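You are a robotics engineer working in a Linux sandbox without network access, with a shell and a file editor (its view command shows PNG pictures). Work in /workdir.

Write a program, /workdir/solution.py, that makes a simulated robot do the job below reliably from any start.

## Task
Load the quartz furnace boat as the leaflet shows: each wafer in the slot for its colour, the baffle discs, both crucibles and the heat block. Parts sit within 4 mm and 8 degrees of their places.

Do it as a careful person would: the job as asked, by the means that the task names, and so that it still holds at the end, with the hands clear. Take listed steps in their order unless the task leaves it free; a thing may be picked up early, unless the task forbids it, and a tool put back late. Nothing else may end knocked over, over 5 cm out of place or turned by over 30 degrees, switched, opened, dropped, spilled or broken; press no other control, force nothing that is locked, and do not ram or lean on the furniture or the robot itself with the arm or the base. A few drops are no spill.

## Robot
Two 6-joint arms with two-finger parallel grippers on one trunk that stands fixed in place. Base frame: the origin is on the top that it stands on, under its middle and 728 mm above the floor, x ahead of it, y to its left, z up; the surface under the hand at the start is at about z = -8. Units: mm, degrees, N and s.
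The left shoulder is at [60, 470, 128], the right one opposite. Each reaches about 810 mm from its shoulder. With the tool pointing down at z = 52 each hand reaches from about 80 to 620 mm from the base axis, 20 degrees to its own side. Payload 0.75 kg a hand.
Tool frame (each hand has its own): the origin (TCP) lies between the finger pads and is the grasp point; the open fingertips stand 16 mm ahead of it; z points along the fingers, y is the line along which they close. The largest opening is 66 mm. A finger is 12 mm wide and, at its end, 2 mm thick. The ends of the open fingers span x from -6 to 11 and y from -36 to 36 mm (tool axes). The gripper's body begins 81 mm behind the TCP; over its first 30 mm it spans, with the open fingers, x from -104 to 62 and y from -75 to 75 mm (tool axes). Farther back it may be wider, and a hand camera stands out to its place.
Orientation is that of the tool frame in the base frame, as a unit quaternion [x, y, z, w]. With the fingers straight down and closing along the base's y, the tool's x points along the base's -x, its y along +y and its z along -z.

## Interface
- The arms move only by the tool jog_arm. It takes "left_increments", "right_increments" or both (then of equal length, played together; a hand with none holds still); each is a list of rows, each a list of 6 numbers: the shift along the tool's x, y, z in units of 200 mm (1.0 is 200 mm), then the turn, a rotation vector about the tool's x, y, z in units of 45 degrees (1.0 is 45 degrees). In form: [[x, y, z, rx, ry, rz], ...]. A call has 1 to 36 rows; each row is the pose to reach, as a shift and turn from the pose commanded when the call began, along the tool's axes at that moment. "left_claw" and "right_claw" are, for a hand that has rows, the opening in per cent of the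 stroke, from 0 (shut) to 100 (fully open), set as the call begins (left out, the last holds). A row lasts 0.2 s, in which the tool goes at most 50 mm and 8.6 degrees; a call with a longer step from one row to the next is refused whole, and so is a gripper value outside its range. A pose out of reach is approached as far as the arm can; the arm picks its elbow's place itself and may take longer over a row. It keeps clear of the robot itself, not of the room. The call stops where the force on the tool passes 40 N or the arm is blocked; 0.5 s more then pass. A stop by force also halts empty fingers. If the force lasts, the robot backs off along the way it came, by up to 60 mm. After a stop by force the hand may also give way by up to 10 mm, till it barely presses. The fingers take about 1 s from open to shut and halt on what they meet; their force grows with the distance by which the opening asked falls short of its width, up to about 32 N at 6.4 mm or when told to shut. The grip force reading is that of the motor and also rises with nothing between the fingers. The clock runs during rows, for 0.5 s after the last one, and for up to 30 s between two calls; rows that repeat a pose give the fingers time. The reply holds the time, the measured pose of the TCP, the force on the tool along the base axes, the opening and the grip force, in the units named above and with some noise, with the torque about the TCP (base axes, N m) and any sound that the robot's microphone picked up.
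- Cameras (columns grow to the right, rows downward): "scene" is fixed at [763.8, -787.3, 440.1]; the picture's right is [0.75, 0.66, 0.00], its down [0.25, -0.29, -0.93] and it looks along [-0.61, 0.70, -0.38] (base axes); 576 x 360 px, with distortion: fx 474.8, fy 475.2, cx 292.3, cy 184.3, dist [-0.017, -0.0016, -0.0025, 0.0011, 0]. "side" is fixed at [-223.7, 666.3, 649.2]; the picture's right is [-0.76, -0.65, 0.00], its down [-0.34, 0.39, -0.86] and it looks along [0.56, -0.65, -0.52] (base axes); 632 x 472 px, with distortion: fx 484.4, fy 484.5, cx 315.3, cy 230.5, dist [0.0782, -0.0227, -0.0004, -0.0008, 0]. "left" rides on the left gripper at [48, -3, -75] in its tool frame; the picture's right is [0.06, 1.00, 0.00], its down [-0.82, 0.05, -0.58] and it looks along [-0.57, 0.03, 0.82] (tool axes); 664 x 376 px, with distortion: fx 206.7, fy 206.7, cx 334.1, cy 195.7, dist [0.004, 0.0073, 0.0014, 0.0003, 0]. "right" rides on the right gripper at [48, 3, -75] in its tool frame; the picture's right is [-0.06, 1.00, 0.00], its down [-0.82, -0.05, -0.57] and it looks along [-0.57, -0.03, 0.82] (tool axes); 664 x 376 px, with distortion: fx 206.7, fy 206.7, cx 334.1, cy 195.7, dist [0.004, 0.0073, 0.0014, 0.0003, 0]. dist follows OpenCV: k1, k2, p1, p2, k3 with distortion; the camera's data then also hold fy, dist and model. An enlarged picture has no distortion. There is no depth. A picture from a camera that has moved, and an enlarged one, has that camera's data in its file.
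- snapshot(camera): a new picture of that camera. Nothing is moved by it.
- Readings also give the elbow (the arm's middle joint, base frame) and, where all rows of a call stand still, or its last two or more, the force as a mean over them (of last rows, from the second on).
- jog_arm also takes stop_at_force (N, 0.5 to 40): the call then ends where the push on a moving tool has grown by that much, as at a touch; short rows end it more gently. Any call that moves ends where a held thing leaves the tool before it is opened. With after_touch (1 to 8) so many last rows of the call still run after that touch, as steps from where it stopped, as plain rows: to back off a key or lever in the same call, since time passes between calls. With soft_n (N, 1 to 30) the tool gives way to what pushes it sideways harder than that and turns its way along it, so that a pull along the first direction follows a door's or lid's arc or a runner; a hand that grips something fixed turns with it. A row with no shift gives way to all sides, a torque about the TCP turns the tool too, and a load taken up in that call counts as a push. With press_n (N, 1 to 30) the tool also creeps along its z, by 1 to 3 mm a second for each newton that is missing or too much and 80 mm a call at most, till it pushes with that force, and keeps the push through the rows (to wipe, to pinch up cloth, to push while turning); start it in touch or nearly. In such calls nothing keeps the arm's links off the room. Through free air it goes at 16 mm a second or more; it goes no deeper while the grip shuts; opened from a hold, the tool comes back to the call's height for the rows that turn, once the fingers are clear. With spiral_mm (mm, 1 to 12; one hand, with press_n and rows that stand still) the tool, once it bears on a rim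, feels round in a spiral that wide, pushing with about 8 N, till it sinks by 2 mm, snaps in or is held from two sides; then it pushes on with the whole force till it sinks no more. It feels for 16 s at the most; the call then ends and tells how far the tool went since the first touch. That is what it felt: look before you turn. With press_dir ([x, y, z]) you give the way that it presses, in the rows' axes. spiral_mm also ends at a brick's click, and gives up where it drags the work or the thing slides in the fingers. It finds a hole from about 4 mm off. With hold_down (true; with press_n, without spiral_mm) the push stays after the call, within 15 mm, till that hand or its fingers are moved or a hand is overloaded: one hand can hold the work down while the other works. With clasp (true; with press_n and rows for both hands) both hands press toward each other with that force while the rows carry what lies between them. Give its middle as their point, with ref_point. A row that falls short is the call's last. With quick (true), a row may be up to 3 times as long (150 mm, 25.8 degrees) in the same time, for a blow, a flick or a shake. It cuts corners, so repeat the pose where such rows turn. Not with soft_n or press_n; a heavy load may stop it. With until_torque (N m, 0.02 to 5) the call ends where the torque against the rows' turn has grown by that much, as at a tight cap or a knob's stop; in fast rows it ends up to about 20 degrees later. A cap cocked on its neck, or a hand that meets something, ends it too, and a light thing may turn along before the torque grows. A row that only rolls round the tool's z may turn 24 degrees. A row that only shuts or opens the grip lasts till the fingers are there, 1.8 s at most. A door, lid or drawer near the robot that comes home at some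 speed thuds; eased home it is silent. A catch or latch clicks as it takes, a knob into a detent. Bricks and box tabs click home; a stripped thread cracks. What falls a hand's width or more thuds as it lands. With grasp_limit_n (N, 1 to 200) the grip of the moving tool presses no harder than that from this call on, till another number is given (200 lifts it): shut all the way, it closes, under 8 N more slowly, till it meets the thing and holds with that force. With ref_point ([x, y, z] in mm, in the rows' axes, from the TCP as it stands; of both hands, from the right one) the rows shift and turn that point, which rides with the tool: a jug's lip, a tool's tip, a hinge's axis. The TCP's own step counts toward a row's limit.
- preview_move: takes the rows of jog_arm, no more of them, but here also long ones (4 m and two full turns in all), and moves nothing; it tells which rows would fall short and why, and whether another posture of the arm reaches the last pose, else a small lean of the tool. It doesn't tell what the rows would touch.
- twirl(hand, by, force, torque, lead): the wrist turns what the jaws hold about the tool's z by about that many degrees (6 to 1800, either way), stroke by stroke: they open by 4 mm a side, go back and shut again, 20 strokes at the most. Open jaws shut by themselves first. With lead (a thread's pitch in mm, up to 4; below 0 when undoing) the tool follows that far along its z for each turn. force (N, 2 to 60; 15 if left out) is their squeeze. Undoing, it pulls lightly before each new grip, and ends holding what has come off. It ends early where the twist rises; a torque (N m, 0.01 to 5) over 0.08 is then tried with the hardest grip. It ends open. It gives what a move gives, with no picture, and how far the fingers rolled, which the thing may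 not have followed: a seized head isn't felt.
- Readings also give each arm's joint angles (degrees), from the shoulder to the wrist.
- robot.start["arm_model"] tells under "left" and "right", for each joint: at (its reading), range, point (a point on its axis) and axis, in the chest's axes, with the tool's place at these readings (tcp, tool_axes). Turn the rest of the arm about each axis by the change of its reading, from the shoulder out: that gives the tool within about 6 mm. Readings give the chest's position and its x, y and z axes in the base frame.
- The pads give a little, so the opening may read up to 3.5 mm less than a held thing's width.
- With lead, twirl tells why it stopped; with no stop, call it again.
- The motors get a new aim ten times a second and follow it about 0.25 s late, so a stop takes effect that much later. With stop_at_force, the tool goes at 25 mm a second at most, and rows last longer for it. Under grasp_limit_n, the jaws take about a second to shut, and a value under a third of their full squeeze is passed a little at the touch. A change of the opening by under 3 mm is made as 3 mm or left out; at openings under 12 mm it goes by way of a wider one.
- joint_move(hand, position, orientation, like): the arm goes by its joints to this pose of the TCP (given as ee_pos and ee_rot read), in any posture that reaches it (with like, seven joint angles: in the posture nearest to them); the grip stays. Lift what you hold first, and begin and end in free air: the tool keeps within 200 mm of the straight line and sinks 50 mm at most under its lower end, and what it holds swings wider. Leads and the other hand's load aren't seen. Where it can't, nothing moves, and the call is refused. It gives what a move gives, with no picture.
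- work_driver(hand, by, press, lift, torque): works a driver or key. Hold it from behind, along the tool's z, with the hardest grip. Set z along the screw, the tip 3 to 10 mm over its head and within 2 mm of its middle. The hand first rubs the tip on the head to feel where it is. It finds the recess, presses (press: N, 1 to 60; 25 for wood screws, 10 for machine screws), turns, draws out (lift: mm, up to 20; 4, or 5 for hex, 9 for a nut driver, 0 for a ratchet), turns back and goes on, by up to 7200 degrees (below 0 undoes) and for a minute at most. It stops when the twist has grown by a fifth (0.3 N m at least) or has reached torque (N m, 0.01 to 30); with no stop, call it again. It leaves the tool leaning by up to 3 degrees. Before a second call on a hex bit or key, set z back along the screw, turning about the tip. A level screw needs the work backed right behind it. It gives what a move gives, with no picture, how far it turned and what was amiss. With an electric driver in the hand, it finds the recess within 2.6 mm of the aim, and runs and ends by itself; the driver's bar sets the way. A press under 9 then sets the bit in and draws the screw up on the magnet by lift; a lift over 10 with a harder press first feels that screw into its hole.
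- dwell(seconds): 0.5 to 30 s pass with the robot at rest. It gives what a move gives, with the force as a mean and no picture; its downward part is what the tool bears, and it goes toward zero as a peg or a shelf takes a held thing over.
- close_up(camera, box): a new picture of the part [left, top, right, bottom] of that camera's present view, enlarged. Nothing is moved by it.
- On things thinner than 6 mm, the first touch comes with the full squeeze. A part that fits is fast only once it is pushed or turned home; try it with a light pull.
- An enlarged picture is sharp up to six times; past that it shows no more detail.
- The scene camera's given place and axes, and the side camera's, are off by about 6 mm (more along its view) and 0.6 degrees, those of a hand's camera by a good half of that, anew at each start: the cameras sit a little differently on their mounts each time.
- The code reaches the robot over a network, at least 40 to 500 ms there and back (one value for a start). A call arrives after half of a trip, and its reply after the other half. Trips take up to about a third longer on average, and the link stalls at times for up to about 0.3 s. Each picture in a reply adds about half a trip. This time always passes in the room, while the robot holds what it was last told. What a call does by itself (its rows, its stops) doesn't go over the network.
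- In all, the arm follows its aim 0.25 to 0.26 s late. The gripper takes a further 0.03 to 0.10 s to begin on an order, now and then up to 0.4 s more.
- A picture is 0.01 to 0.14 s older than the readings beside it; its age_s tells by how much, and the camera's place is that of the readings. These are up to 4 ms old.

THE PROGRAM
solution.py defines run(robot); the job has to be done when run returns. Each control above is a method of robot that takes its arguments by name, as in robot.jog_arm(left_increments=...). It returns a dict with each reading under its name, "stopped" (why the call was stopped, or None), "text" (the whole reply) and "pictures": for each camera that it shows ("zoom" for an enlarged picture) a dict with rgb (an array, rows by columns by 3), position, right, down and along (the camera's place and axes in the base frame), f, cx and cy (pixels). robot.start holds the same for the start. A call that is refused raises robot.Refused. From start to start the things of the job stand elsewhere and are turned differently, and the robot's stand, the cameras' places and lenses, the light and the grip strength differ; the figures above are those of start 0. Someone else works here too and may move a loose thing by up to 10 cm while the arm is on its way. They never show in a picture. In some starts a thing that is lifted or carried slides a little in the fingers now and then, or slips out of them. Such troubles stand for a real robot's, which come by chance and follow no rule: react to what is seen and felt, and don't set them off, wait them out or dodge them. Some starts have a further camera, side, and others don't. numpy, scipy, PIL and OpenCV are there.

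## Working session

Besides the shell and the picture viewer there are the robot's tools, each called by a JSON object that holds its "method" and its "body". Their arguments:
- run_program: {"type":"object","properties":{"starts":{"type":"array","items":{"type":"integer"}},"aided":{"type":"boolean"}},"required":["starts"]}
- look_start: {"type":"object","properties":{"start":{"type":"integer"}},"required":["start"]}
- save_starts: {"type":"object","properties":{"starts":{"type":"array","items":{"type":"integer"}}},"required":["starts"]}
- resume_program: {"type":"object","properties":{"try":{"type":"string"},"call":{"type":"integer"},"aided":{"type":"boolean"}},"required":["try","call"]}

Start 0 reads:
time_s: 0.0
left_ee_pos: [395.9, 471.0, 261.3]
left_ee_rot: [0.001, 1.0, 0.0, -0.006]
left_ft_force: [0.7, -0.5, 0.4]
left_torque: [0.04, 0.02, -0.03]
left_opening: 66.0
left_gripper_force: 0.0
left_joint angles: [-0.1, -3.8, 0.0, 88.1, 0.0, 96.4, -0.3]
left_elbow: [100.1, 470.0, 431.0]
right_ee_pos: [328.9, -494.4, 265.6]
right_ee_rot: [0.0, 1.0, 0.001, -0.004]
right_ft_force: [-0.5, 0.4, -1.0]
right_torque: [0.03, -0.04, 0.02]
right_opening: 66.0
right_gripper_force: 0.2
right_joint angles: [-5.2, -16.1, 0.0, 99.9, 0.1, 96.8, -5.3]
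right_elbow: [33.9, -468.2, 433.0]
chest position: [-0.1, -0.1, 127.8]
chest axes: [[1.0, 0.0, 0.0], [0.0, 1.0, 0.0], [0.0, 0.0, 1.0]]
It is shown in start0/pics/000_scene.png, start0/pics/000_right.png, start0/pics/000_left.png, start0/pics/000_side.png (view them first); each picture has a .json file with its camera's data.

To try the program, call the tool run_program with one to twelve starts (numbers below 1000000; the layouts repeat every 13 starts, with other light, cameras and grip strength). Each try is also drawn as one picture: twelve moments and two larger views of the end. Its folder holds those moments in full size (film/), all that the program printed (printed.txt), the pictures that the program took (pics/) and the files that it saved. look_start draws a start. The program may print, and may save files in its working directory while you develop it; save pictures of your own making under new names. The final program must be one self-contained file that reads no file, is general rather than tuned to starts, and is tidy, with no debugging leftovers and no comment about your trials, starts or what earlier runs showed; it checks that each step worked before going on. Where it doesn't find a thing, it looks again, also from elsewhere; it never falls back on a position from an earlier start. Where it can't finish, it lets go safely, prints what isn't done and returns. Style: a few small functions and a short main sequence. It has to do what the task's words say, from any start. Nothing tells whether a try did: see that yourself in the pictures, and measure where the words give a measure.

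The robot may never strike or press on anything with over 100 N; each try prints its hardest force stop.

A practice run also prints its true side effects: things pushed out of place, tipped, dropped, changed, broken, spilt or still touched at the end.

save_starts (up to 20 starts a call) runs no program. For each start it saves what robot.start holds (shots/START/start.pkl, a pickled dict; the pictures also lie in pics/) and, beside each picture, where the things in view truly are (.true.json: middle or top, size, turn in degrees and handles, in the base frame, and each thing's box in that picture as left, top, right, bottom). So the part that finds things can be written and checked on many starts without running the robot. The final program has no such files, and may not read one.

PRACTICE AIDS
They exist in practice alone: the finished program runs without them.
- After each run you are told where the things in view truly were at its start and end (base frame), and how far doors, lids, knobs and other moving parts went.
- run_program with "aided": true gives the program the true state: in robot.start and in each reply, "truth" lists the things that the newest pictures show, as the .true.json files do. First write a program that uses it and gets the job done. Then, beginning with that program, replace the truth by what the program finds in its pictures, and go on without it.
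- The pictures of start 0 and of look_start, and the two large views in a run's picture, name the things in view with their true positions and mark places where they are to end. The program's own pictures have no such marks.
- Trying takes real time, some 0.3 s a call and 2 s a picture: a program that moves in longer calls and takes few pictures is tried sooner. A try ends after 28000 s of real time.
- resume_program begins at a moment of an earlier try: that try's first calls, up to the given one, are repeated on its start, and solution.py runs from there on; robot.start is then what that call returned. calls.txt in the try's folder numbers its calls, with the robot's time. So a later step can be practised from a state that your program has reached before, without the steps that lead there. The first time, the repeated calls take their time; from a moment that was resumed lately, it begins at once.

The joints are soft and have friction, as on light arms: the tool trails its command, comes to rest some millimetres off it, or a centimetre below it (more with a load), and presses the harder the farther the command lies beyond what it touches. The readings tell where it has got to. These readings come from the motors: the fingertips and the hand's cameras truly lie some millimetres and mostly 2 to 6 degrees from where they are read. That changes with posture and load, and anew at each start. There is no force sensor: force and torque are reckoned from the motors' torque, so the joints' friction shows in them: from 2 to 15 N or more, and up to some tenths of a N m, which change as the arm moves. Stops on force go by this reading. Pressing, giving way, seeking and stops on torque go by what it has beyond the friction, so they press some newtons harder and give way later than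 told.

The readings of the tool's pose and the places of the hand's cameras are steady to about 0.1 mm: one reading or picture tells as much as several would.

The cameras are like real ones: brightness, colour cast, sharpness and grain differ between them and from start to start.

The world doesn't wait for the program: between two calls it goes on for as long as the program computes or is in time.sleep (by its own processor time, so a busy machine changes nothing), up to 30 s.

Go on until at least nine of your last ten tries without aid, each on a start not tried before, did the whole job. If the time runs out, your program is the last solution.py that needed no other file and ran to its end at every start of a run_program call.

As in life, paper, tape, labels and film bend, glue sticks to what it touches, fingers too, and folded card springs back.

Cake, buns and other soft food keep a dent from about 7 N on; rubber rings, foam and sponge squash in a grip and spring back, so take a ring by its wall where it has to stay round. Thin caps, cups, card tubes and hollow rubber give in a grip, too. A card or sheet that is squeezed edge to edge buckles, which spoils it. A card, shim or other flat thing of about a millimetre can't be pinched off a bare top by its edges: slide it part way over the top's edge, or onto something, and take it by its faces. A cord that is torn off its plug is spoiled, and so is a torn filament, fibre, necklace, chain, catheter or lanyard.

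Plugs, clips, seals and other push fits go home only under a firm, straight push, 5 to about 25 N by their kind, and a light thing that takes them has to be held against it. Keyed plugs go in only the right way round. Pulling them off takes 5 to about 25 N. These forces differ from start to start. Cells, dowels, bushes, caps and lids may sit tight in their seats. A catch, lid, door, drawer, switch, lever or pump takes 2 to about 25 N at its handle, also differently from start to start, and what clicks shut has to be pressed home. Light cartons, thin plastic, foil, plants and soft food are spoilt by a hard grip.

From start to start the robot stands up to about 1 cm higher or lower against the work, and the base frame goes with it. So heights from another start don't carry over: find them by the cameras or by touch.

```bash
cd /workdir; ls -laR . | head -50; cat start0/pics/*.json
```

```text
.:
total 16
drwxr-xr-x  4 agent agent 4096 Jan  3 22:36 .
drwxr-xr-x 22 root  root  4096 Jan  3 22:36 ..
drwxr-xr-x  2 agent agent 4096 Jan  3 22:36 pics
drwxr-xr-x  3 agent agent 4096 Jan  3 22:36 start0

./pics:
total 8
drwxr-xr-x 2 agent agent 4096 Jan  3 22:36 .
drwxr-xr-x 4 agent agent 4096 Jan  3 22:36 ..

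./start0:
total 12
drwxr-xr-x 3 agent agent 4096 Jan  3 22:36 .
drwxr-xr-x 4 agent agent 4096 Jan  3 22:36 ..
drwxr-xr-x 2 agent agent 4096 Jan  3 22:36 pics

./start0/pics:
total 1548
drwxr-xr-x 2 agent agent   4096 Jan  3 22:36 .
drwxr-xr-x 3 agent agent   4096 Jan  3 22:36 ..
-rw-r--r-- 1 agent agent    272 Jan  1  1970 000_left.json
-rw-r--r-- 1 agent agent 313754 Jan  1  1970 000_left.png
-rw-r--r-- 1 agent agent    272 Jan  1  1970 000_right.json
-rw-r--r-- 1 agent agent 380471 Jan  1  1970 000_right.png
-rw-r--r-- 1 agent agent    274 Jan  1  1970 000_scene.json
-rw-r--r-- 1 agent agent 346891 Jan  1  1970 000_scene.png
-rw-r--r-- 1 agent agent    275 Jan  1  1970 000_side.json
-rw-r--r-- 1 agent agent 512076 Jan  1  1970 000_side.png
{"position": [347.9, 468.8, 336.5], "right": [-0.0567, 0.9983, -0.0004], "down": [0.8242, 0.0471, 0.5643], "along": [0.5634, 0.0317, -0.8256], "f": 206.7, "cx": 334.1, "cy": 195.7, "fy": 206.7, "dist": [0.004, 0.0073, 0.0014, 0.0003, 0], "model": "radial", "age_s": 0.109}{"position": [283.3, -492.1, 341.4], "right": [0.0604, 0.9982, 0.0007], "down": [0.823, -0.0502, 0.5658], "along": [0.5648, -0.0337, -0.8245], "f": 206.7, "cx": 334.1, "cy": 195.7, "fy": 206.7, "dist": [0.004, 0.0073, 0.0014, 0.0003, 0], "model": "radial", "age_s": 0.112}{"position": [763.8, -787.3, 440.1], "right": [0.7546, 0.6562, 0.0], "down": [0.2482, -0.2855, -0.9257], "along": [-0.6074, 0.6985, -0.3783], "f": 474.8, "cx": 292.3, "cy": 184.3, "fy": 475.2, "dist": [-0.017, -0.0016, -0.0025, 0.0011, 0], "model": "radial", "age_s": 0.135}{"position": [-223.7, 666.3, 649.2], "right": [-0.7578, -0.6524, 0.0], "down": [-0.3373, 0.3918, -0.856], "along": [0.5585, -0.6487, -0.517], "f": 484.4, "cx": 315.3, "cy": 230.5, "fy": 484.5, "dist": [0.0782, -0.0227, -0.0004, -0.0008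, 0], "model": "radial", "age_s": 0.124}
```

View /workdir/start0/pics/000_scene.png

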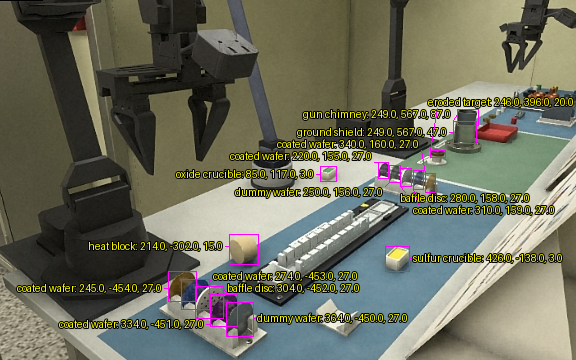

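View /workdir/start0/pics/000_right.png

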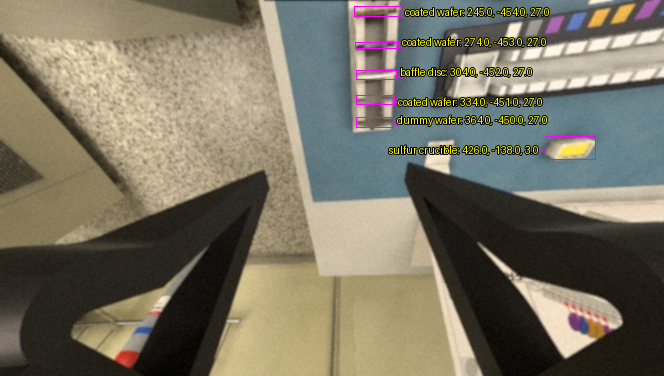

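View /workdir/start0/pics/000_left.png

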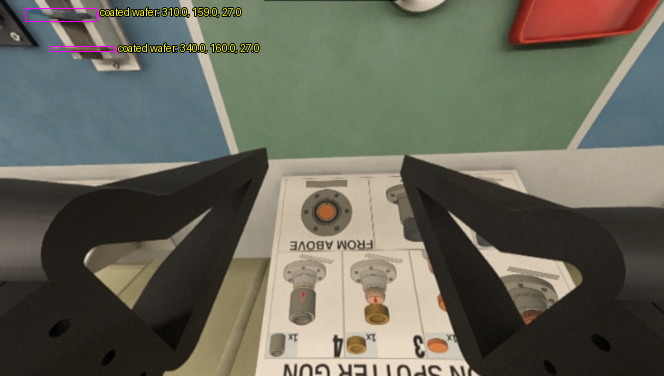

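View /workdir/start0/pics/000_side.png

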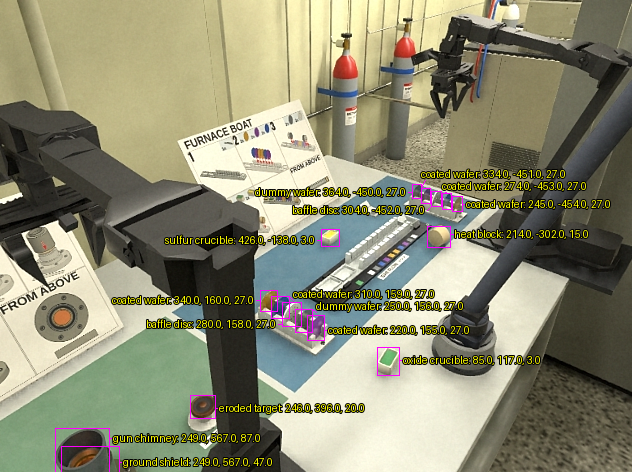

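{"method": "save_starts", "body": {"starts": [0,1,2,3,4,5,6,7,8,9,10,11,12]}}

```text
shots/0: start.pkl, pics/000_scene.true.json, pics/000_right.true.json, pics/000_left.true.json, pics/000_side.true.json
shots/1: start.pkl, pics/000_scene.true.json, pics/000_right.true.json, pics/000_left.true.json, pics/000_side.true.json
shots/2: start.pkl, pics/000_scene.true.json, pics/000_right.true.json, pics/000_left.true.json, pics/000_side.true.json
shots/3: start.pkl, pics/000_scene.true.json, pics/000_right.true.json, pics/000_left.true.json, pics/000_side.true.json
shots/4: start.pkl, pics/000_scene.true.json, pics/000_right.true.json, pics/000_left.true.json, pics/000_side.true.json
shots/5: start.pkl, pics/000_scene.true.json, pics/000_right.true.json, pics/000_left.true.json, pics/000_side.true.json
shots/6: start.pkl, pics/000_scene.true.json, pics/000_right.true.json, pics/000_left.true.json, pics/000_side.true.json
shots/7: start.pkl, pics/000_scene.true.json, pics/000_right.true.json, pics/000_left.true.json, pics/000_side.true.json
shots/8: start.pkl, pics/000_scene.true.json, pics/000_right.true.json, pics/000_left.true.json, pics/000_side.true.json
shots/9: start.pkl, pics/000_scene.true.json, pics/000_right.true.json, pics/000_left.true.json, pics/000_side.true.json
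shots/10: start.pkl, pics/000_scene.true.json, pics/000_right.true.json, pics/000_left.true.json, pics/000_side.true.json
shots/11: start.pkl, pics/000_scene.true.json, pics/000_right.true.json, pics/000_left.true.json, pics/000_side.true.json
shots/12: start.pkl, pics/000_scene.true.json, pics/000_right.true.json, pics/000_left.true.json, pics/000_side.true.json
```

{"method": "look_start", "body": {"start": 1}}

```text
time_s: 0.0
left_ee_pos: [290.0, -8.9, 212.5]
left_ee_rot: [0.001, 1.0, 0.006, -0.004]
left_ft_force: [-0.3, -0.6, 0.0]
left_torque: [-0.02, -0.02, 0.0]
left_opening: 65.9
left_gripper_force: 0.0
left_joint angles: [64.3, 47.7, 0.0, 17.4, 0.1, 115.7, 64.2]
left_elbow: [174.1, 234.0, 286.0]
right_ee_pos: [305.3, -395.2, 280.2]
right_ee_rot: [0.0, 1.0, -0.002, -0.004]
right_ft_force: [0.2, 0.2, 0.7]
right_torque: [-0.01, 0.06, 0.03]
right_opening: 65.9
right_gripper_force: 0.0
right_joint angles: [17.0, -18.3, 0.0, 99.0, 0.0, 99.9, 16.9]
right_elbow: [23.9, -481.0, 432.1]
chest position: [-0.0, 0.2, 127.9]
chest axes: [[1.0, 0.0, 0.0], [0.0, 1.0, 0.0], [0.0, 0.0, 1.0]]
pictures: runs/002_start1/pics/000_scene.png, runs/002_start1/pics/000_right.png, runs/002_start1/pics/000_left.png, runs/002_start1/pics/000_side.png
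```

```bash
cd /workdir; ls shots/0 shots/0/pics; for c in scene side; do python3 -c "
import json
d=json.load(open('shots/0/pics/000_$c.true.json'))
print(type(d))
for t in (d if isinstance(d,list) else d.items()): print(t)
"; done; python3 -c "
import pickle
d=pickle.load(open('shots/0/start.pkl','rb'))
for k,v in d.items():
    if k=='pictures':
        for c,p in v.items(): print(c,{a:(b if a!='rgb' else b.shape) for a,b in p.items()})
    else: print(k,repr(v))
"; nproc; free -g; python3 -V; pip list 2>/dev/null
```

```text
shots/0:
pics
start.pkl

shots/0/pics:
000_left.json
000_left.png
000_left.true.json
000_right.json
000_right.png
000_right.true.json
000_scene.json
000_scene.png
000_scene.true.json
000_side.json
000_side.png
000_side.true.json
<class 'dict'>
('time_s', 0.0)
('things', [{'name': 'coated wafer', 'centre': [220.0, 155.0, 27.0], 'size': [1.0, 51.0, 51.0], 'yaw': 2.0, 'tilt': 0, 'foot_top_z': [2.0, 53.0], 'box': [378, 162, 388, 178]}, {'name': 'dummy wafer', 'centre': [250.0, 156.0, 27.0], 'size': [1.0, 51.0, 51.0], 'yaw': 2.0, 'tilt': 0, 'foot_top_z': [2.0, 53.0], 'box': [389, 165, 400, 182]}, {'name': 'baffle disc', 'centre': [280.0, 158.0, 27.0], 'size': [3.0, 51.0, 51.0], 'yaw': 2.0, 'tilt': 0, 'foot_top_z': [2.0, 53.0], 'box': [400, 168, 411, 186]}, {'name': 'coated wafer', 'centre': [310.0, 159.0, 27.0], 'size': [1.0, 51.0, 51.0], 'yaw': 2.0, 'tilt': 0, 'foot_top_z': [2.0, 53.0], 'box': [413, 170, 423, 189]}, {'name': 'coated wafer', 'centre': [340.0, 160.0, 27.0], 'size': [1.0, 51.0, 51.0], 'yaw': 2.0, 'tilt': 0, 'foot_top_z': [2.0, 53.0], 'box': [425, 173, 435, 192]}, {'name': 'coated wafer', 'centre': [245.0, -454.0, 27.0], 'size': [1.0, 51.0, 51.0], 'yaw': 2.0, 'tilt': 0, 'foot_top_z': [2.0, 53.0], 'box': [168, 271, 196, 301]}, {'name':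 'coated wafer', 'centre': [274.0, -453.0, 27.0], 'size': [1.0, 51.0, 51.0], 'yaw': 2.0, 'tilt': 0, 'foot_top_z': [2.0, 53.0], 'box': [181, 279, 209, 309]}, {'name': 'baffle disc', 'centre': [304.0, -452.0, 27.0], 'size': [3.0, 51.0, 51.0], 'yaw': 2.0, 'tilt': 0, 'foot_top_z': [2.0, 53.0], 'box': [195, 286, 223, 318]}, {'name': 'coated wafer', 'centre': [334.0, -451.0, 27.0], 'size': [1.0, 51.0, 51.0], 'yaw': 2.0, 'tilt': 0, 'foot_top_z': [2.0, 53.0], 'box': [210, 294, 237, 326]}, {'name': 'dummy wafer', 'centre': [364.0, -450.0, 27.0], 'size': [1.0, 51.0, 51.0], 'yaw': 2.0, 'tilt': 0, 'foot_top_z': [2.0, 53.0], 'box': [226, 302, 253, 336]}, {'name': 'sulfur crucible', 'centre': [426.0, -138.0, 3.0], 'size': [44.0, 26.0, 22.0], 'yaw': 95.0, 'tilt': 0, 'foot_top_z': [-8.0, 14.0], 'box': [385, 246, 409, 271]}, {'name': 'oxide crucible', 'centre': [85.0, 117.0, 3.0], 'size': [44.0, 26.0, 22.0], 'yaw': -79.0, 'tilt': 0, 'foot_top_z': [-8.0, 14.0], 'box': [320, 166, 336, 181]}, {'name': 'heat block', 'centre': [214.0, -302.0, 15.0], 'size': [30.0, 47.0, 47.0], 'yaw': 83.0, 'tilt': 0, 'foot_top_z': [-8.0, 39.0], 'box': [229, 234, 258, 264]}, {'name': 'gun chimney', 'centre': [249.0, 567.0, 87.0], 'size': [56.0, 56.0, 34.0], 'yaw': -88.0, 'tilt': 0, 'foot_top_z': [70.0, 104.0], 'box': [457, 109, 478, 125]}, {'name': 'ground shield', 'centre': [249.0, 567.0, 47.0], 'size': [59.0, 59.0, 58.0], 'yaw': -88.0, 'tilt': 0, 'foot_top_z': [18.0, 77.0], 'box': [453, 121, 476, 143]}, {'name': 'eroded target', 'centre': [246.0, 396.0, 20.0], 'size': [38.0, 38.0, 8.0], 'yaw': -88.0, 'tilt': 0, 'foot_top_z': [16.0, 24.0], 'box': [430, 150, 445, 157]}])
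<class 'dict'>
('time_s', 0.0)
('things', [{'name': 'coated wafer', 'centre': [220.0, 155.0, 27.0], 'size': [1.0, 51.0, 51.0], 'yaw': 2.0, 'tilt': 0, 'foot_top_z': [2.0, 53.0], 'box': [307, 315, 324, 340]}, {'name': 'dummy wafer', 'centre': [250.0, 156.0, 27.0], 'size': [1.0, 51.0, 51.0], 'yaw': 2.0, 'tilt': 0, 'foot_top_z': [2.0, 53.0], 'box': [295, 309, 312, 332]}, {'name': 'baffle disc', 'centre': [280.0, 158.0, 27.0], 'size': [3.0, 51.0, 51.0], 'yaw': 2.0, 'tilt': 0, 'foot_top_z': [2.0, 53.0], 'box': [282, 302, 301, 326]}, {'name': 'coated wafer', 'centre': [310.0, 159.0, 27.0], 'size': [1.0, 51.0, 51.0], 'yaw': 2.0, 'tilt': 0, 'foot_top_z': [2.0, 53.0], 'box': [271, 296, 289, 318]}, {'name': 'coated wafer', 'centre': [340.0, 160.0, 27.0], 'size': [1.0, 51.0, 51.0], 'yaw': 2.0, 'tilt': 0, 'foot_top_z': [2.0, 53.0], 'box': [260, 290, 277, 311]}, {'name': 'coated wafer', 'centre': [245.0, -454.0, 27.0], 'size': [1.0, 51.0, 51.0], 'yaw': 2.0, 'tilt': 0, 'foot_top_z': [2.0, 53.0], 'box': [452, 196, 462, 211]}, {'name': 'coated wafer', 'centre': [274.0, -453.0, 27.0], 'size': [1.0, 51.0, 51.0], 'yaw': 2.0, 'tilt': 0, 'foot_top_z': [2.0, 53.0], 'box': [442, 193, 451, 209]}, {'name': 'baffle disc', 'centre': [304.0, -452.0, 27.0], 'size': [3.0, 51.0, 51.0], 'yaw': 2.0, 'tilt': 0, 'foot_top_z': [2.0, 53.0], 'box': [431, 191, 441, 206]}, {'name': 'coated wafer', 'centre': [334.0, -451.0, 27.0], 'size': [1.0, 51.0, 51.0], 'yaw': 2.0, 'tilt': 0, 'foot_top_z': [2.0, 53.0], 'box': [421, 188, 430, 203]}, {'name': 'dummy wafer', 'centre': [364.0, -450.0, 27.0], 'size': [1.0, 51.0, 51.0], 'yaw': 2.0, 'tilt': 0, 'foot_top_z': [2.0, 53.0], 'box': [412, 184, 421, 198]}, {'name': 'sulfur crucible', 'centre': [426.0, -138.0, 3.0], 'size': [44.0, 26.0, 22.0], 'yaw': 95.0, 'tilt': 0, 'foot_top_z':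 [-8.0, 14.0], 'box': [321, 229, 339, 246]}, {'name': 'oxide crucible', 'centre': [85.0, 117.0, 3.0], 'size': [44.0, 26.0, 22.0], 'yaw': -79.0, 'tilt': 0, 'foot_top_z': [-8.0, 14.0], 'box': [377, 347, 399, 375]}, {'name': 'heat block', 'centre': [214.0, -302.0, 15.0], 'size': [30.0, 47.0, 47.0], 'yaw': 83.0, 'tilt': 0, 'foot_top_z': [-8.0, 39.0], 'box': [427, 226, 450, 247]}, {'name': 'gun chimney', 'centre': [249.0, 567.0, 87.0], 'size': [56.0, 56.0, 34.0], 'yaw': -88.0, 'tilt': 0, 'foot_top_z': [70.0, 104.0], 'box': [55, 428, 109, 478]}, {'name': 'ground shield', 'centre': [249.0, 567.0, 47.0], 'size': [59.0, 59.0, 58.0], 'yaw': -88.0, 'tilt': 0, 'foot_top_z': [18.0, 77.0], 'box': [61, 446, 119, 477]}, {'name': 'eroded target', 'centre': [246.0, 396.0, 20.0], 'size': [38.0, 38.0, 8.0], 'yaw': -88.0, 'tilt': 0, 'foot_top_z': [16.0, 24.0], 'box': [190, 395, 215, 418]}])
stopped None
text 'time_s: 0.0\nleft_ee_pos: [395.9, 471.0, 261.3]\nleft_ee_rot: [0.001, 1.0, 0.0, -0.006]\nleft_ft_force: [0.7, -0.5, 0.4]\nleft_torque: [0.04, 0.02, -0.03]\nleft_opening: 66.0\nleft_gripper_force: 0.0\nleft_joint angles: [-0.1, -3.8, 0.0, 88.1, 0.0, 96.4, -0.3]\nleft_elbow: [100.1, 470.0, 431.0]\nright_ee_pos: [328.9, -494.4, 265.6]\nright_ee_rot: [0.0, 1.0, 0.001, -0.004]\nright_ft_force: [-0.5, 0.4, -1.0]\nright_torque: [0.03, -0.04, 0.02]\nright_opening: 66.0\nright_gripper_force: 0.2\nright_joint angles: [-5.2, -16.1, 0.0, 99.9, 0.1, 96.8, -5.3]\nright_elbow: [33.9, -468.2, 433.0]\nchest position: [-0.1, -0.1, 127.8]\nchest axes: [[1.0, 0.0, 0.0], [0.0, 1.0, 0.0], [0.0, 0.0, 1.0]]'
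time_s 0.0
left_ee_pos [395.9, 471.0, 261.3]
left_ee_rot [0.001, 1.0, 0.0, -0.006]
left_ft_force [0.7, -0.5, 0.4]
left_torque [0.04, 0.02, -0.03]
left_opening 66.0
left_gripper_force 0.0
left_joint angles [-0.1, -3.8, 0.0, 88.1, 0.0, 96.4, -0.3]
left_elbow [100.1, 470.0, 431.0]
right_ee_pos [328.9, -494.4, 265.6]
right_ee_rot [0.0, 1.0, 0.001, -0.004]
right_ft_force [-0.5, 0.4, -1.0]
right_torque [0.03, -0.04, 0.02]
right_opening 66.0
right_gripper_force 0.2
right_joint angles [-5.2, -16.1, 0.0, 99.9, 0.1, 96.8, -5.3]
right_elbow [33.9, -468.2, 433.0]
chest position [-0.1, -0.1, 127.8]
chest axes [[1.0, 0.0, 0.0], [0.0, 1.0, 0.0], [0.0, 0.0, 1.0]]
scene {'position': array([ 763.8, -787.3,  440.1]), 'right': array([0.7546, 0.6562, 0.    ]), 'down': array([ 0.2482, -0.2855, -0.9257]), 'along': array([-0.6074,  0.6985, -0.3783]), 'f': 474.8, 'cx': 292.3, 'cy': 184.3, 'fy': 475.2, 'dist': array([-0.017 , -0.0016, -0.0025,  0.0011,  0.    ]), 'model': 'radial', 'age_s': 0.135, 'rgb': (360, 576, 3)}
right {'position': array([ 283.3, -492.1,  341.4]), 'right': array([6.040e-02, 9.982e-01, 7.000e-04]), 'down': array([ 0.823 , -0.0502,  0.5658]), 'along': array([ 0.5648, -0.0337, -0.8245]), 'f': 206.7, 'cx': 334.1, 'cy': 195.7, 'fy': 206.7, 'dist': array([0.004 , 0.0073, 0.0014, 0.0003, 0.    ]), 'model': 'radial', 'age_s': 0.112, 'rgb': (376, 664, 3)}
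left {'position': array([347.9, 468.8, 336.5]), 'right': array([-5.670e-02,  9.983e-01, -4.000e-04]), 'down': array([0.8242, 0.0471, 0.5643]), 'along': array([ 0.5634,  0.0317, -0.8256]), 'f': 206.7, 'cx': 334.1, 'cy': 195.7, 'fy': 206.7, 'dist': array([0.004 , 0.0073, 0.0014, 0.0003, 0.    ]), 'model': 'radial', 'age_s': 0.109, 'rgb': (376, 664, 3)}
side {'position': array([-223.7,  666.3,  649.2]), 'right': array([-0.7578, -0.6524,  0.    ]), 'down': array([-0.3373,  0.3918, -0.856 ]), 'along': array([ 0.5585, -0.6487, -0.517 ]), 'f': 484.4, 'cx': 315.3, 'cy': 230.5, 'fy': 484.5, 'dist': array([ 0.0782, -0.0227, -0.0004, -0.0008,  0.    ]), 'model': 'radial', 'age_s': 0.124, 'rgb': (472, 632, 3)}
arm_model {'left': {'at': [-0.13, -3.75, 0.0, 88.06, -0.02, 96.39, -0.32], 'range': [[-175.0, 175.0], [-104.0, 70.0], [0.0, 0.0], [2.0, 178.0], [-175.0, 175.0], [-105.0, 126.0], [-175.0, 175.0]], 'point': [[60.0, 470.0, -48.0], [60.0, 470.0, 0.0], [60.0, 470.0, 0.0], [99.8, 470.1, 303.3], [298.8, 470.6, 323.1], [398.3, 470.8, 333.0], [397.0, 470.8, 228.3]], 'axis': [[0.0, 0.0, -1.0], [-0.0023, 1.0, 0.0], [0.0, 0.0, 0.0], [-0.0023, 1.0, 0.0], [-0.9951, -0.0023, -0.0991], [-0.0024, 1.0, 0.0004], [0.0123, -0.0004, 0.9999]], 'slides': [False, False, False, False, False, False, False], 'tcp': [395.9, 470.9, 133.3], 'tool_axes': [[-0.9999, 0.0024, 0.0115], [0.0024, 1.0, 0.0003], [-0.0115, 0.0004, -0.9999]]}, 'right': {'at': [-5.23, -16.14, 0.0, 99.92, 0.07, 96.83, -5.26], 'range': [[-175.0, 175.0], [-104.0, 70.0], [0.0, 0.0], [2.0, 178.0], [-175.0, 175.0], [-105.0, 126.0], [-175.0, 175.0]], 'point': [[60.0, -470.0, -48.0], [60.0, -470.0, 0.0], [60.0, -470.0, 0.0], [33.9, -467.6, 304.8], [231.9, -485.7, 326.4], [330.9, -494.8, 337.3], [329.8, -494.6, 232.5]], 'axis': [[0.0, 0.0, 1.0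], [0.0911, 0.9958, 0.0], [0.0, 0.0, 0.0], [0.0911, 0.9958, 0.0], [0.99, -0.0906, 0.1084], [0.091, 0.9958, 0.0013], [-0.0104, 0.0022, -0.9999]], 'slides': [False, False, False, False, False, False, False], 'tcp': [328.9, -494.3, 137.5], 'tool_axes': [[-1.0, 0.0, 0.0096], [0.0, 1.0, 0.0022], [-0.0096, 0.0022, -1.0]]}}
2
               total        used        free      shared  buff/cache   available
Mem:               3           0           3           0           0           3
Swap:              0           0           0
Python 3.13.15
```

View /workdir/runs/002_start1/pics/000_scene.png

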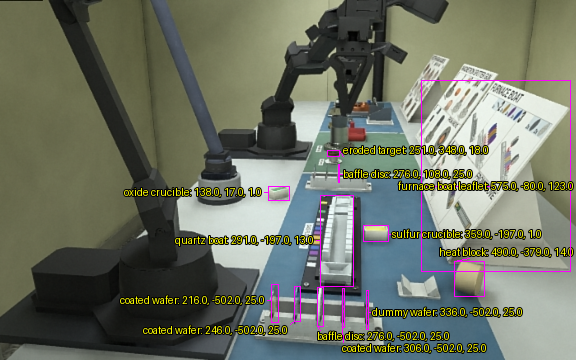

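View /workdir/runs/002_start1/pics/000_left.png

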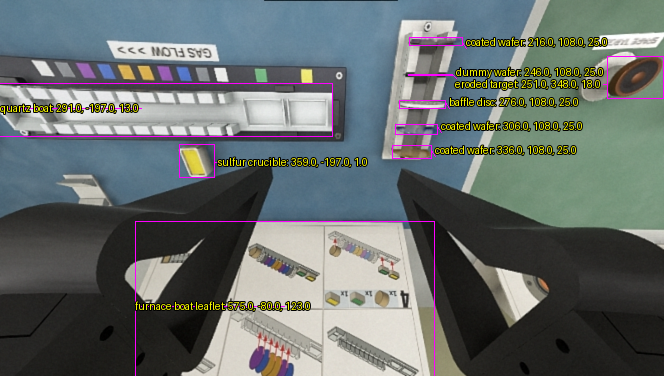

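View /workdir/runs/002_start1/pics/000_side.png

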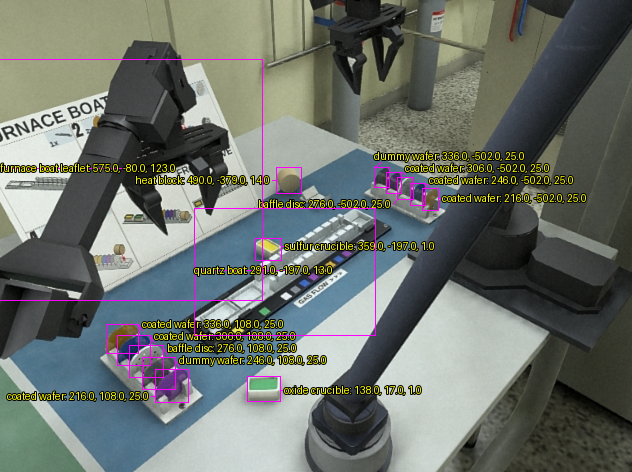

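```bash
cd /workdir; mkdir -p dev; cat > dev/lay.py <<'E'
import json,pickle,glob,sys
import numpy as np
for s in map(int,sys.argv[1:]):
    d=pickle.load(open(f'shots/{s}/start.pkl','rb'))
    th={}
    for f in glob.glob(f'shots/{s}/pics/*.true.json'):
        for t in json.load(open(f))['things']:
            th[(t['name'],tuple(t['centre']))]=t
    print('== start',s,'L',d['left_ee_pos'],'R',d['right_ee_pos'],list(d['pictures']), d['pictures']['scene']['position'],d['pictures']['left']['f'],d['pictures']['left']['rgb'].shape)
    w=[t for k,t in sorted(th.items()) if 'wafer' in k[0] or 'baffle' in k[0]]
    for k,t in sorted(th.items()):
        if 'wafer' in k[0] or k[0] in('gun chimney','ground shield','eroded target'): continue
        print('  ',t['name'],t['centre'],t['size'],t['yaw'],t['tilt'],t['foot_top_z'],{a:b for a,b in t.items() if a not in('name','centre','size','yaw','tilt','foot_top_z','box')} or '')
E
python3 dev/lay.py 0 1 2 3 4 5 6 7 8 9 10 11 12
python3 -c "
import pickle,numpy as np,cv2
for cam in ['scene','side']:
  ims=[]
  for s in range(12):
    d=pickle.load(open(f'shots/{s+1}/start.pkl','rb'))
    p=d['pictures'].get(cam)
    ims.append(cv2.resize(p['rgb'],(600,400)) if p else np.zeros((400,600,3),np.uint8))
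  m=np.vstack([np.hstack(ims[i*3:i*3+3]) for i in range(4)])
  cv2.imwrite(f'dev/m_{cam}.png',m[:,:,::-1])
import scipy;print(scipy.__version__,cv2.__version__,np.__version__)
"
```

```text
== start 0 L [395.9, 471.0, 261.3] R [328.9, -494.4, 265.6] ['scene', 'right', 'left', 'side'] [ 763.8 -787.3  440.1] 206.7 (376, 664, 3)
   baffle disc [280.0, 158.0, 27.0] [3.0, 51.0, 51.0] 2.0 0 [2.0, 53.0] 
   baffle disc [304.0, -452.0, 27.0] [3.0, 51.0, 51.0] 2.0 0 [2.0, 53.0] 
   heat block [214.0, -302.0, 15.0] [30.0, 47.0, 47.0] 83.0 0 [-8.0, 39.0] 
   oxide crucible [85.0, 117.0, 3.0] [44.0, 26.0, 22.0] -79.0 0 [-8.0, 14.0] 
   sulfur crucible [426.0, -138.0, 3.0] [44.0, 26.0, 22.0] 95.0 0 [-8.0, 14.0] 
== start 1 L [290.0, -8.9, 212.5] R [305.3, -395.2, 280.2] ['scene', 'right', 'left', 'side'] [  308.8 -1037.5   364.7] 206.7 (376, 664, 3)
   baffle disc [276.0, -502.0, 25.0] [3.0, 51.0, 51.0] 0.0 0 [0.0, 51.0] 
   baffle disc [276.0, 108.0, 25.0] [3.0, 51.0, 51.0] 0.0 0 [0.0, 51.0] 
   furnace boat leaflet [575.0, -80.0, 123.0] [420.0, 193.0, 265.0] -91.0 0 [-10.0, 256.0] 
   heat block [490.0, -379.0, 14.0] [30.0, 47.0, 47.0] -29.0 0 [-10.0, 37.0] 
   oxide crucible [138.0, 17.0, 1.0] [44.0, 26.0, 22.0] 45.0 0 [-10.0, 12.0] 
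   quartz boat [291.0, -197.0, 13.0] [396.0, 48.0, 30.0] -90.0 0 [-2.0, 28.0] 
   sulfur crucible [359.0, -197.0, 1.0] [44.0, 26.0, 22.0] 2.0 0 [-10.0, 12.0] 
== start 2 L [353.4, 31.6, 219.8] R [315.4, -324.4, 245.7] ['scene', 'right', 'left', 'side'] [  178.  -1655.8   627.3] 206.7 (376, 664, 3)
   baffle disc [256.0, -381.0, 33.0] [3.0, 51.0, 51.0] 0.0 0 [8.0, 59.0] 
   baffle disc [256.0, 229.0, 33.0] [3.0, 51.0, 51.0] 0.0 0 [8.0, 59.0] 
   furnace boat leaflet [538.0, -179.0, 131.0] [420.0, 193.0, 265.0] -75.0 0 [-2.0, 264.0] 
   heat block [156.0, -54.0, 22.0] [30.0, 47.0, 47.0] 78.0 0 [-2.0, 45.0] 
   oxide crucible [63.0, -82.0, 9.0] [44.0, 26.0, 22.0] 90.0 0 [-2.0, 20.0] 
   quartz boat [271.0, -76.0, 21.0] [396.0, 48.0, 30.0] -90.0 0 [6.0, 36.0] 
   sulfur crucible [410.0, 138.0, 9.0] [44.0, 26.0, 22.0] -54.0 0 [-2.0, 20.0] 
== start 3 L [290.5, -8.6, 219.3] R [268.5, -321.3, 338.9] ['scene', 'right', 'left', 'side'] [ 707.7 -817.1  367.3] 206.7 (376, 664, 3)
   baffle disc [286.0, -424.0, 29.0] [3.0, 51.0, 51.0] -1.0 0 [4.0, 55.0] 
   baffle disc [293.0, 186.0, 29.0] [3.0, 51.0, 51.0] -1.0 0 [4.0, 55.0] 
   furnace boat leaflet [585.0, -191.0, 127.0] [420.0, 193.0, 265.0] -93.0 0 [-6.0, 260.0] 
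   heat block [156.0, -154.0, 18.0] [30.0, 47.0, 47.0] -32.0 0 [-6.0, 41.0] 
   oxide crucible [206.0, -241.0, 5.0] [44.0, 26.0, 22.0] 45.0 0 [-6.0, 16.0] 
   quartz boat [304.0, -119.0, 17.0] [396.0, 48.0, 30.0] -91.0 0 [2.0, 32.0] 
   sulfur crucible [410.0, 236.0, 5.0] [44.0, 26.0, 22.0] 162.0 0 [-6.0, 16.0] 
== start 4 L [351.4, 52.2, 239.4] R [339.5, -244.6, 259.4] ['scene', 'right', 'left', 'side'] [-361.5  450.2  426.3] 206.7 (376, 664, 3)
   baffle disc [260.0, 227.0, 29.0] [3.0, 51.0, 51.0] 7.0 0 [4.0, 55.0] 
   baffle disc [337.0, -378.0, 29.0] [3.0, 51.0, 51.0] 7.0 0 [4.0, 55.0] 
   furnace boat leaflet [659.0, -127.0, 127.0] [420.0, 193.0, 265.0] -79.0 0 [-6.0, 260.0] 
   heat block [477.0, -164.0, 18.0] [30.0, 47.0, 47.0] 0.0 0 [-6.0, 41.0] 
   oxide crucible [444.0, 49.0, 5.0] [44.0, 26.0, 22.0] -86.0 0 [-6.0, 16.0] 
   quartz boat [314.0, -74.0, 17.0] [396.0, 48.0, 30.0] -83.0 0 [2.0, 32.0] 
   sulfur crucible [412.0, 190.0, 5.0] [44.0, 26.0, 22.0] 117.0 0 [-6.0, 16.0] 
== start 5 L [396.5, 469.9, 271.7] R [359.8, -461.0, 276.3] ['scene', 'right', 'left', 'side'] [ 760.1 -781.5  584.2] 206.7 (376, 664, 3)
   baffle disc [292.0, 175.0, 29.0] [3.0, 51.0, 51.0] 1.0 0 [3.0, 54.0] 
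   baffle disc [302.0, -435.0, 29.0] [3.0, 51.0, 51.0] 1.0 0 [3.0, 54.0] 
   heat block [572.0, -351.0, 17.0] [30.0, 47.0, 47.0] 53.0 0 [-6.0, 40.0] 
   oxide crucible [368.0, 291.0, 5.0] [44.0, 26.0, 22.0] 16.0 0 [-6.0, 16.0] 
   sulfur crucible [383.0, -148.0, 5.0] [44.0, 26.0, 22.0] -15.0 0 [-6.0, 16.0] 
== start 6 L [290.1, -1.2, 211.5] R [332.4, -455.0, 331.3] ['scene', 'right', 'left', 'side'] [218.4 724.  417.5] 206.7 (376, 664, 3)
   baffle disc [280.0, 176.0, 25.0] [3.0, 51.0, 51.0] 3.0 0 [0.0, 51.0] 
   baffle disc [309.0, -433.0, 25.0] [3.0, 51.0, 51.0] 3.0 0 [0.0, 51.0] 
   furnace boat leaflet [645.0, -137.0, 123.0] [420.0, 193.0, 265.0] -93.0 0 [-10.0, 255.0] 
   heat block [160.0, -182.0, 13.0] [30.0, 47.0, 47.0] -63.0 0 [-10.0, 37.0] 
   oxide crucible [98.0, -100.0, 1.0] [44.0, 26.0, 22.0] 67.0 0 [-10.0, 12.0] 
   quartz boat [309.0, -127.0, 13.0] [396.0, 48.0, 30.0] -87.0 0 [-2.0, 28.0] 
   sulfur crucible [375.0, -131.0, 1.0] [44.0, 26.0, 22.0] -25.0 0 [-10.0, 12.0] 
== start 7 L [395.9, 469.7, 274.4] R [344.4, -486.4, 278.7] ['scene', 'right', 'left', 'side'] [800.9 726.1 496.8] 206.7 (376, 664, 3)
   baffle disc [273.0, -446.0, 35.0] [3.0, 51.0, 51.0] -3.0 0 [9.0, 60.0] 
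   baffle disc [305.0, 163.0, 35.0] [3.0, 51.0, 51.0] -3.0 0 [9.0, 60.0] 
   heat block [363.0, -269.0, 23.0] [30.0, 47.0, 47.0] -39.0 0 [0.0, 46.0] 
   oxide crucible [126.0, -223.0, 11.0] [44.0, 26.0, 22.0] 83.0 0 [0.0, 22.0] 
   sulfur crucible [435.0, -236.0, 11.0] [44.0, 26.0, 22.0] 118.0 0 [0.0, 22.0] 
== start 8 L [396.5, 469.3, 283.7] R [314.3, -442.4, 287.6] ['scene', 'right', 'left', 'side'] [651.4 874.6 359.7] 206.7 (376, 664, 3)
   baffle disc [270.0, -456.0, 31.0] [3.0, 51.0, 51.0] -3.0 0 [6.0, 56.0] 
   baffle disc [298.0, 153.0, 31.0] [3.0, 51.0, 51.0] -3.0 0 [6.0, 56.0] 
   heat block [445.0, -542.0, 19.0] [30.0, 47.0, 47.0] -102.0 0 [-4.0, 43.0] 
   oxide crucible [209.0, -239.0, 7.0] [44.0, 26.0, 22.0] -93.0 0 [-4.0, 18.0] 
   sulfur crucible [374.0, -185.0, 7.0] [44.0, 26.0, 22.0] -125.0 0 [-4.0, 18.0] 
== start 9 L [396.0, 469.8, 236.2] R [261.1, -402.4, 240.4] ['scene', 'right', 'left', 'side'] [ 662.1 -840.2  483. ] 206.7 (376, 664, 3)
   baffle disc [252.0, -484.0, 27.0] [3.0, 51.0, 51.0] -4.0 0 [1.0, 52.0] 
   baffle disc [291.0, 125.0, 27.0] [3.0, 51.0, 51.0] -4.0 0 [1.0, 52.0] 
   heat block [395.0, -337.0, 15.0] [30.0, 47.0, 47.0] -119.0 0 [-8.0, 38.0] 
   oxide crucible [351.0, -253.0, 3.0] [44.0, 26.0, 22.0] 133.0 0 [-8.0, 14.0] 
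   sulfur crucible [154.0, -167.0, 3.0] [44.0, 26.0, 22.0] 109.0 0 [-8.0, 14.0] 
== start 10 L [395.9, 469.8, 204.1] R [395.2, -471.3, 203.7] ['scene', 'right', 'left', 'side'] [-396.6 -684.   415.5] 206.7 (376, 664, 3)
   baffle disc [279.0, 119.0, 26.0] [3.0, 51.0, 51.0] 3.0 0 [1.0, 51.0] 
   baffle disc [312.0, -491.0, 26.0] [3.0, 51.0, 51.0] 3.0 0 [1.0, 51.0] 
   heat block [466.0, -194.0, 14.0] [30.0, 47.0, 47.0] -66.0 0 [-9.0, 38.0] 
   magnetron leaflet [611.0, 547.0, 124.0] [420.0, 193.0, 265.0] -87.0 0 [-9.0, 256.0] 
   oxide crucible [441.0, 201.0, 2.0] [44.0, 26.0, 22.0] 41.0 0 [-9.0, 13.0] 
   sulfur crucible [154.0, 61.0, 2.0] [44.0, 26.0, 22.0] 41.0 0 [-9.0, 13.0] 
== start 11 L [289.7, 14.5, 211.3] R [285.9, -209.5, 280.5] ['scene', 'right', 'left', 'side'] [ 500.1 -872.5  483.4] 206.7 (376, 664, 3)
   baffle disc [300.0, 213.0, 25.0] [3.0, 51.0, 51.0] 2.0 0 [0.0, 50.0] 
   baffle disc [326.0, -397.0, 25.0] [3.0, 51.0, 51.0] 2.0 0 [0.0, 50.0] 
   furnace boat leaflet [624.0, -82.0, 123.0] [420.0, 193.0, 265.0] -80.0 0 [-10.0, 255.0] 
   heat block [433.0, -73.0, 13.0] [30.0, 47.0, 47.0] 169.0 0 [-10.0, 37.0] 
   oxide crucible [181.0, -240.0, 1.0] [44.0, 26.0, 22.0] 125.0 0 [-10.0, 12.0] 
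   quartz boat [328.0, -91.0, 13.0] [396.0, 48.0, 30.0] -88.0 0 [-2.0, 28.0] 
   sulfur crucible [447.0, -159.0, 1.0] [44.0, 26.0, 22.0] -47.0 0 [-10.0, 12.0] 
== start 12 L [396.2, 470.8, 274.9] R [369.8, -437.8, 279.2] ['scene', 'right', 'left', 'side'] [-320.9  667.1  484.9] 206.7 (376, 664, 3)
   baffle disc [314.0, 188.0, 28.0] [3.0, 51.0, 51.0] 1.0 0 [2.0, 53.0] 
   baffle disc [326.0, -422.0, 28.0] [3.0, 51.0, 51.0] 1.0 0 [2.0, 53.0] 
   heat block [499.0, -417.0, 16.0] [30.0, 47.0, 47.0] 72.0 0 [-7.0, 39.0] 
   oxide crucible [212.0, -172.0, 4.0] [44.0, 26.0, 22.0] 53.0 0 [-7.0, 15.0] 
   sulfur crucible [447.0, 23.0, 4.0] [44.0, 26.0, 22.0] 35.0 0 [-7.0, 15.0] 
1.16.1 4.12.0 2.3.5
```

View /workdir/dev/m_scene.png

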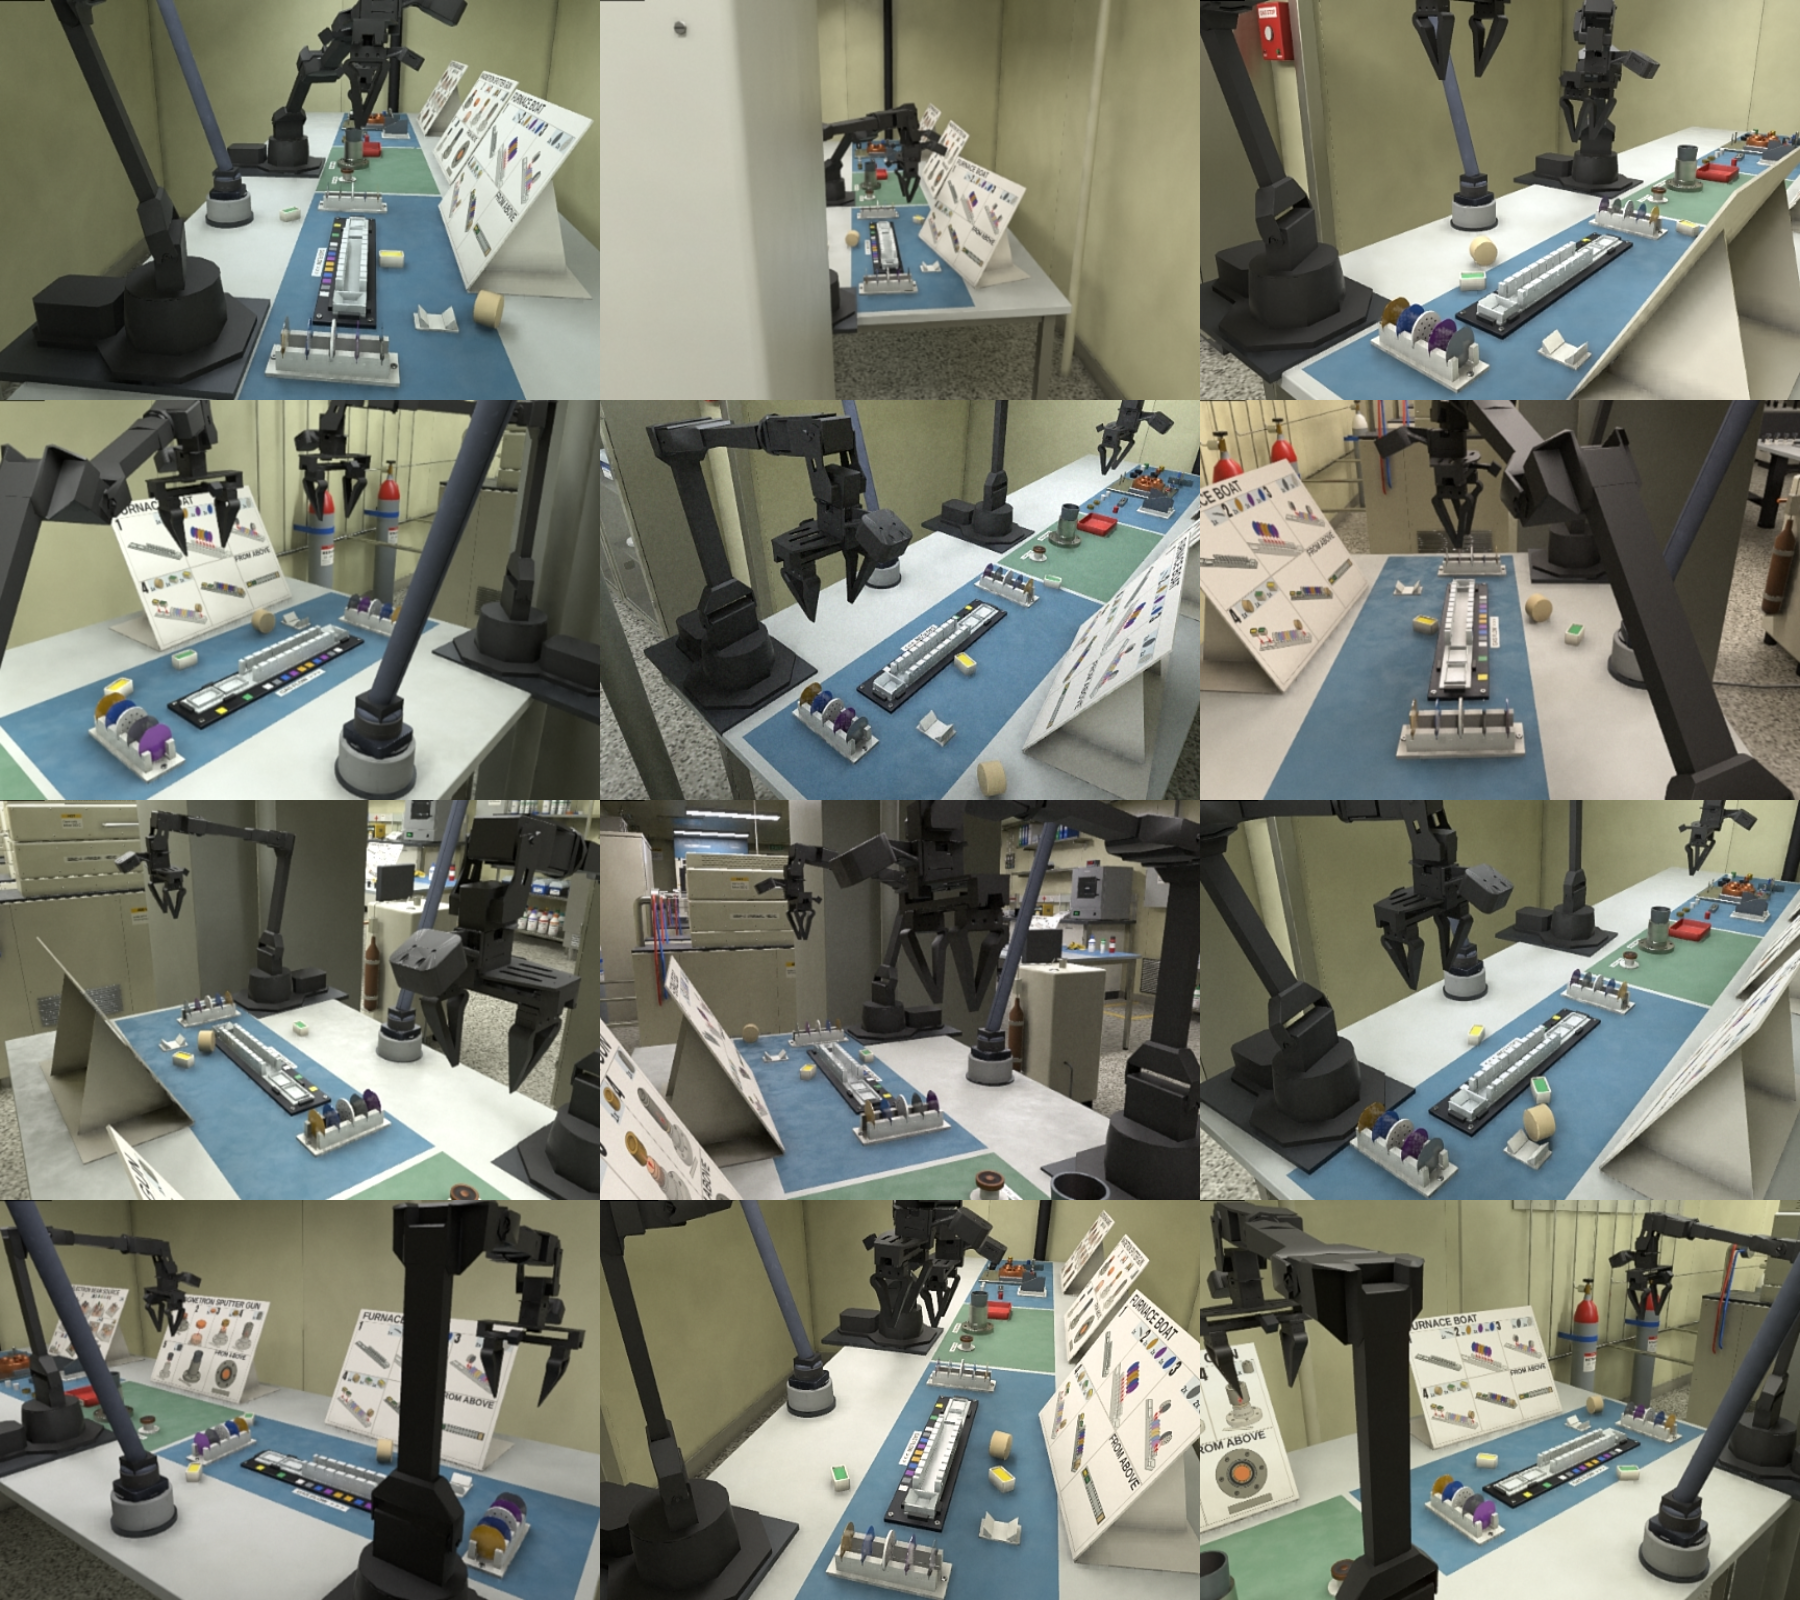

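```bash
cd /workdir; cat > solution.py <<'E'
import numpy as np
def run(robot):
    for cam,box in [('scene',[100,70,290,230]),('scene',[105,75,200,160]),('scene',[160,75,270,160]),('scene',[120,140,215,225]),('scene',[185,125,280,210]),
                    ('scene',[150,200,260,295]),('scene',[245,185,355,280]),('scene',[80,245,190,350]),('scene',[230,165,340,235]),('scene',[320,160,420,225])]:
        r=robot.close_up(camera=cam,box=box)
        p=r['pictures']['zoom']
        print({k:(v if k!='rgb' else v.shape) for k,v in p.items()}, r['time_s'])
    print(r['text'])
    print([k for k in r])
    print(r.get('truth'))
    r=robot.close_up(camera='left',box=[0,0,332,188])
    p=r['pictures']['zoom']
    print({k:(v if k!='rgb' else v.shape) for k,v in p.items()}, r['time_s'])
    r=robot.jog_arm(left_increments=[[0.1,0,0,0,0,0],[0.2,0,0,0,0,0]],right_increments=[[0.1,0,0,0,0,0],[0.2,0,0,0,0,0]])
    print(r['text'], list(r['pictures']))
E
```

```text
(no output)
```

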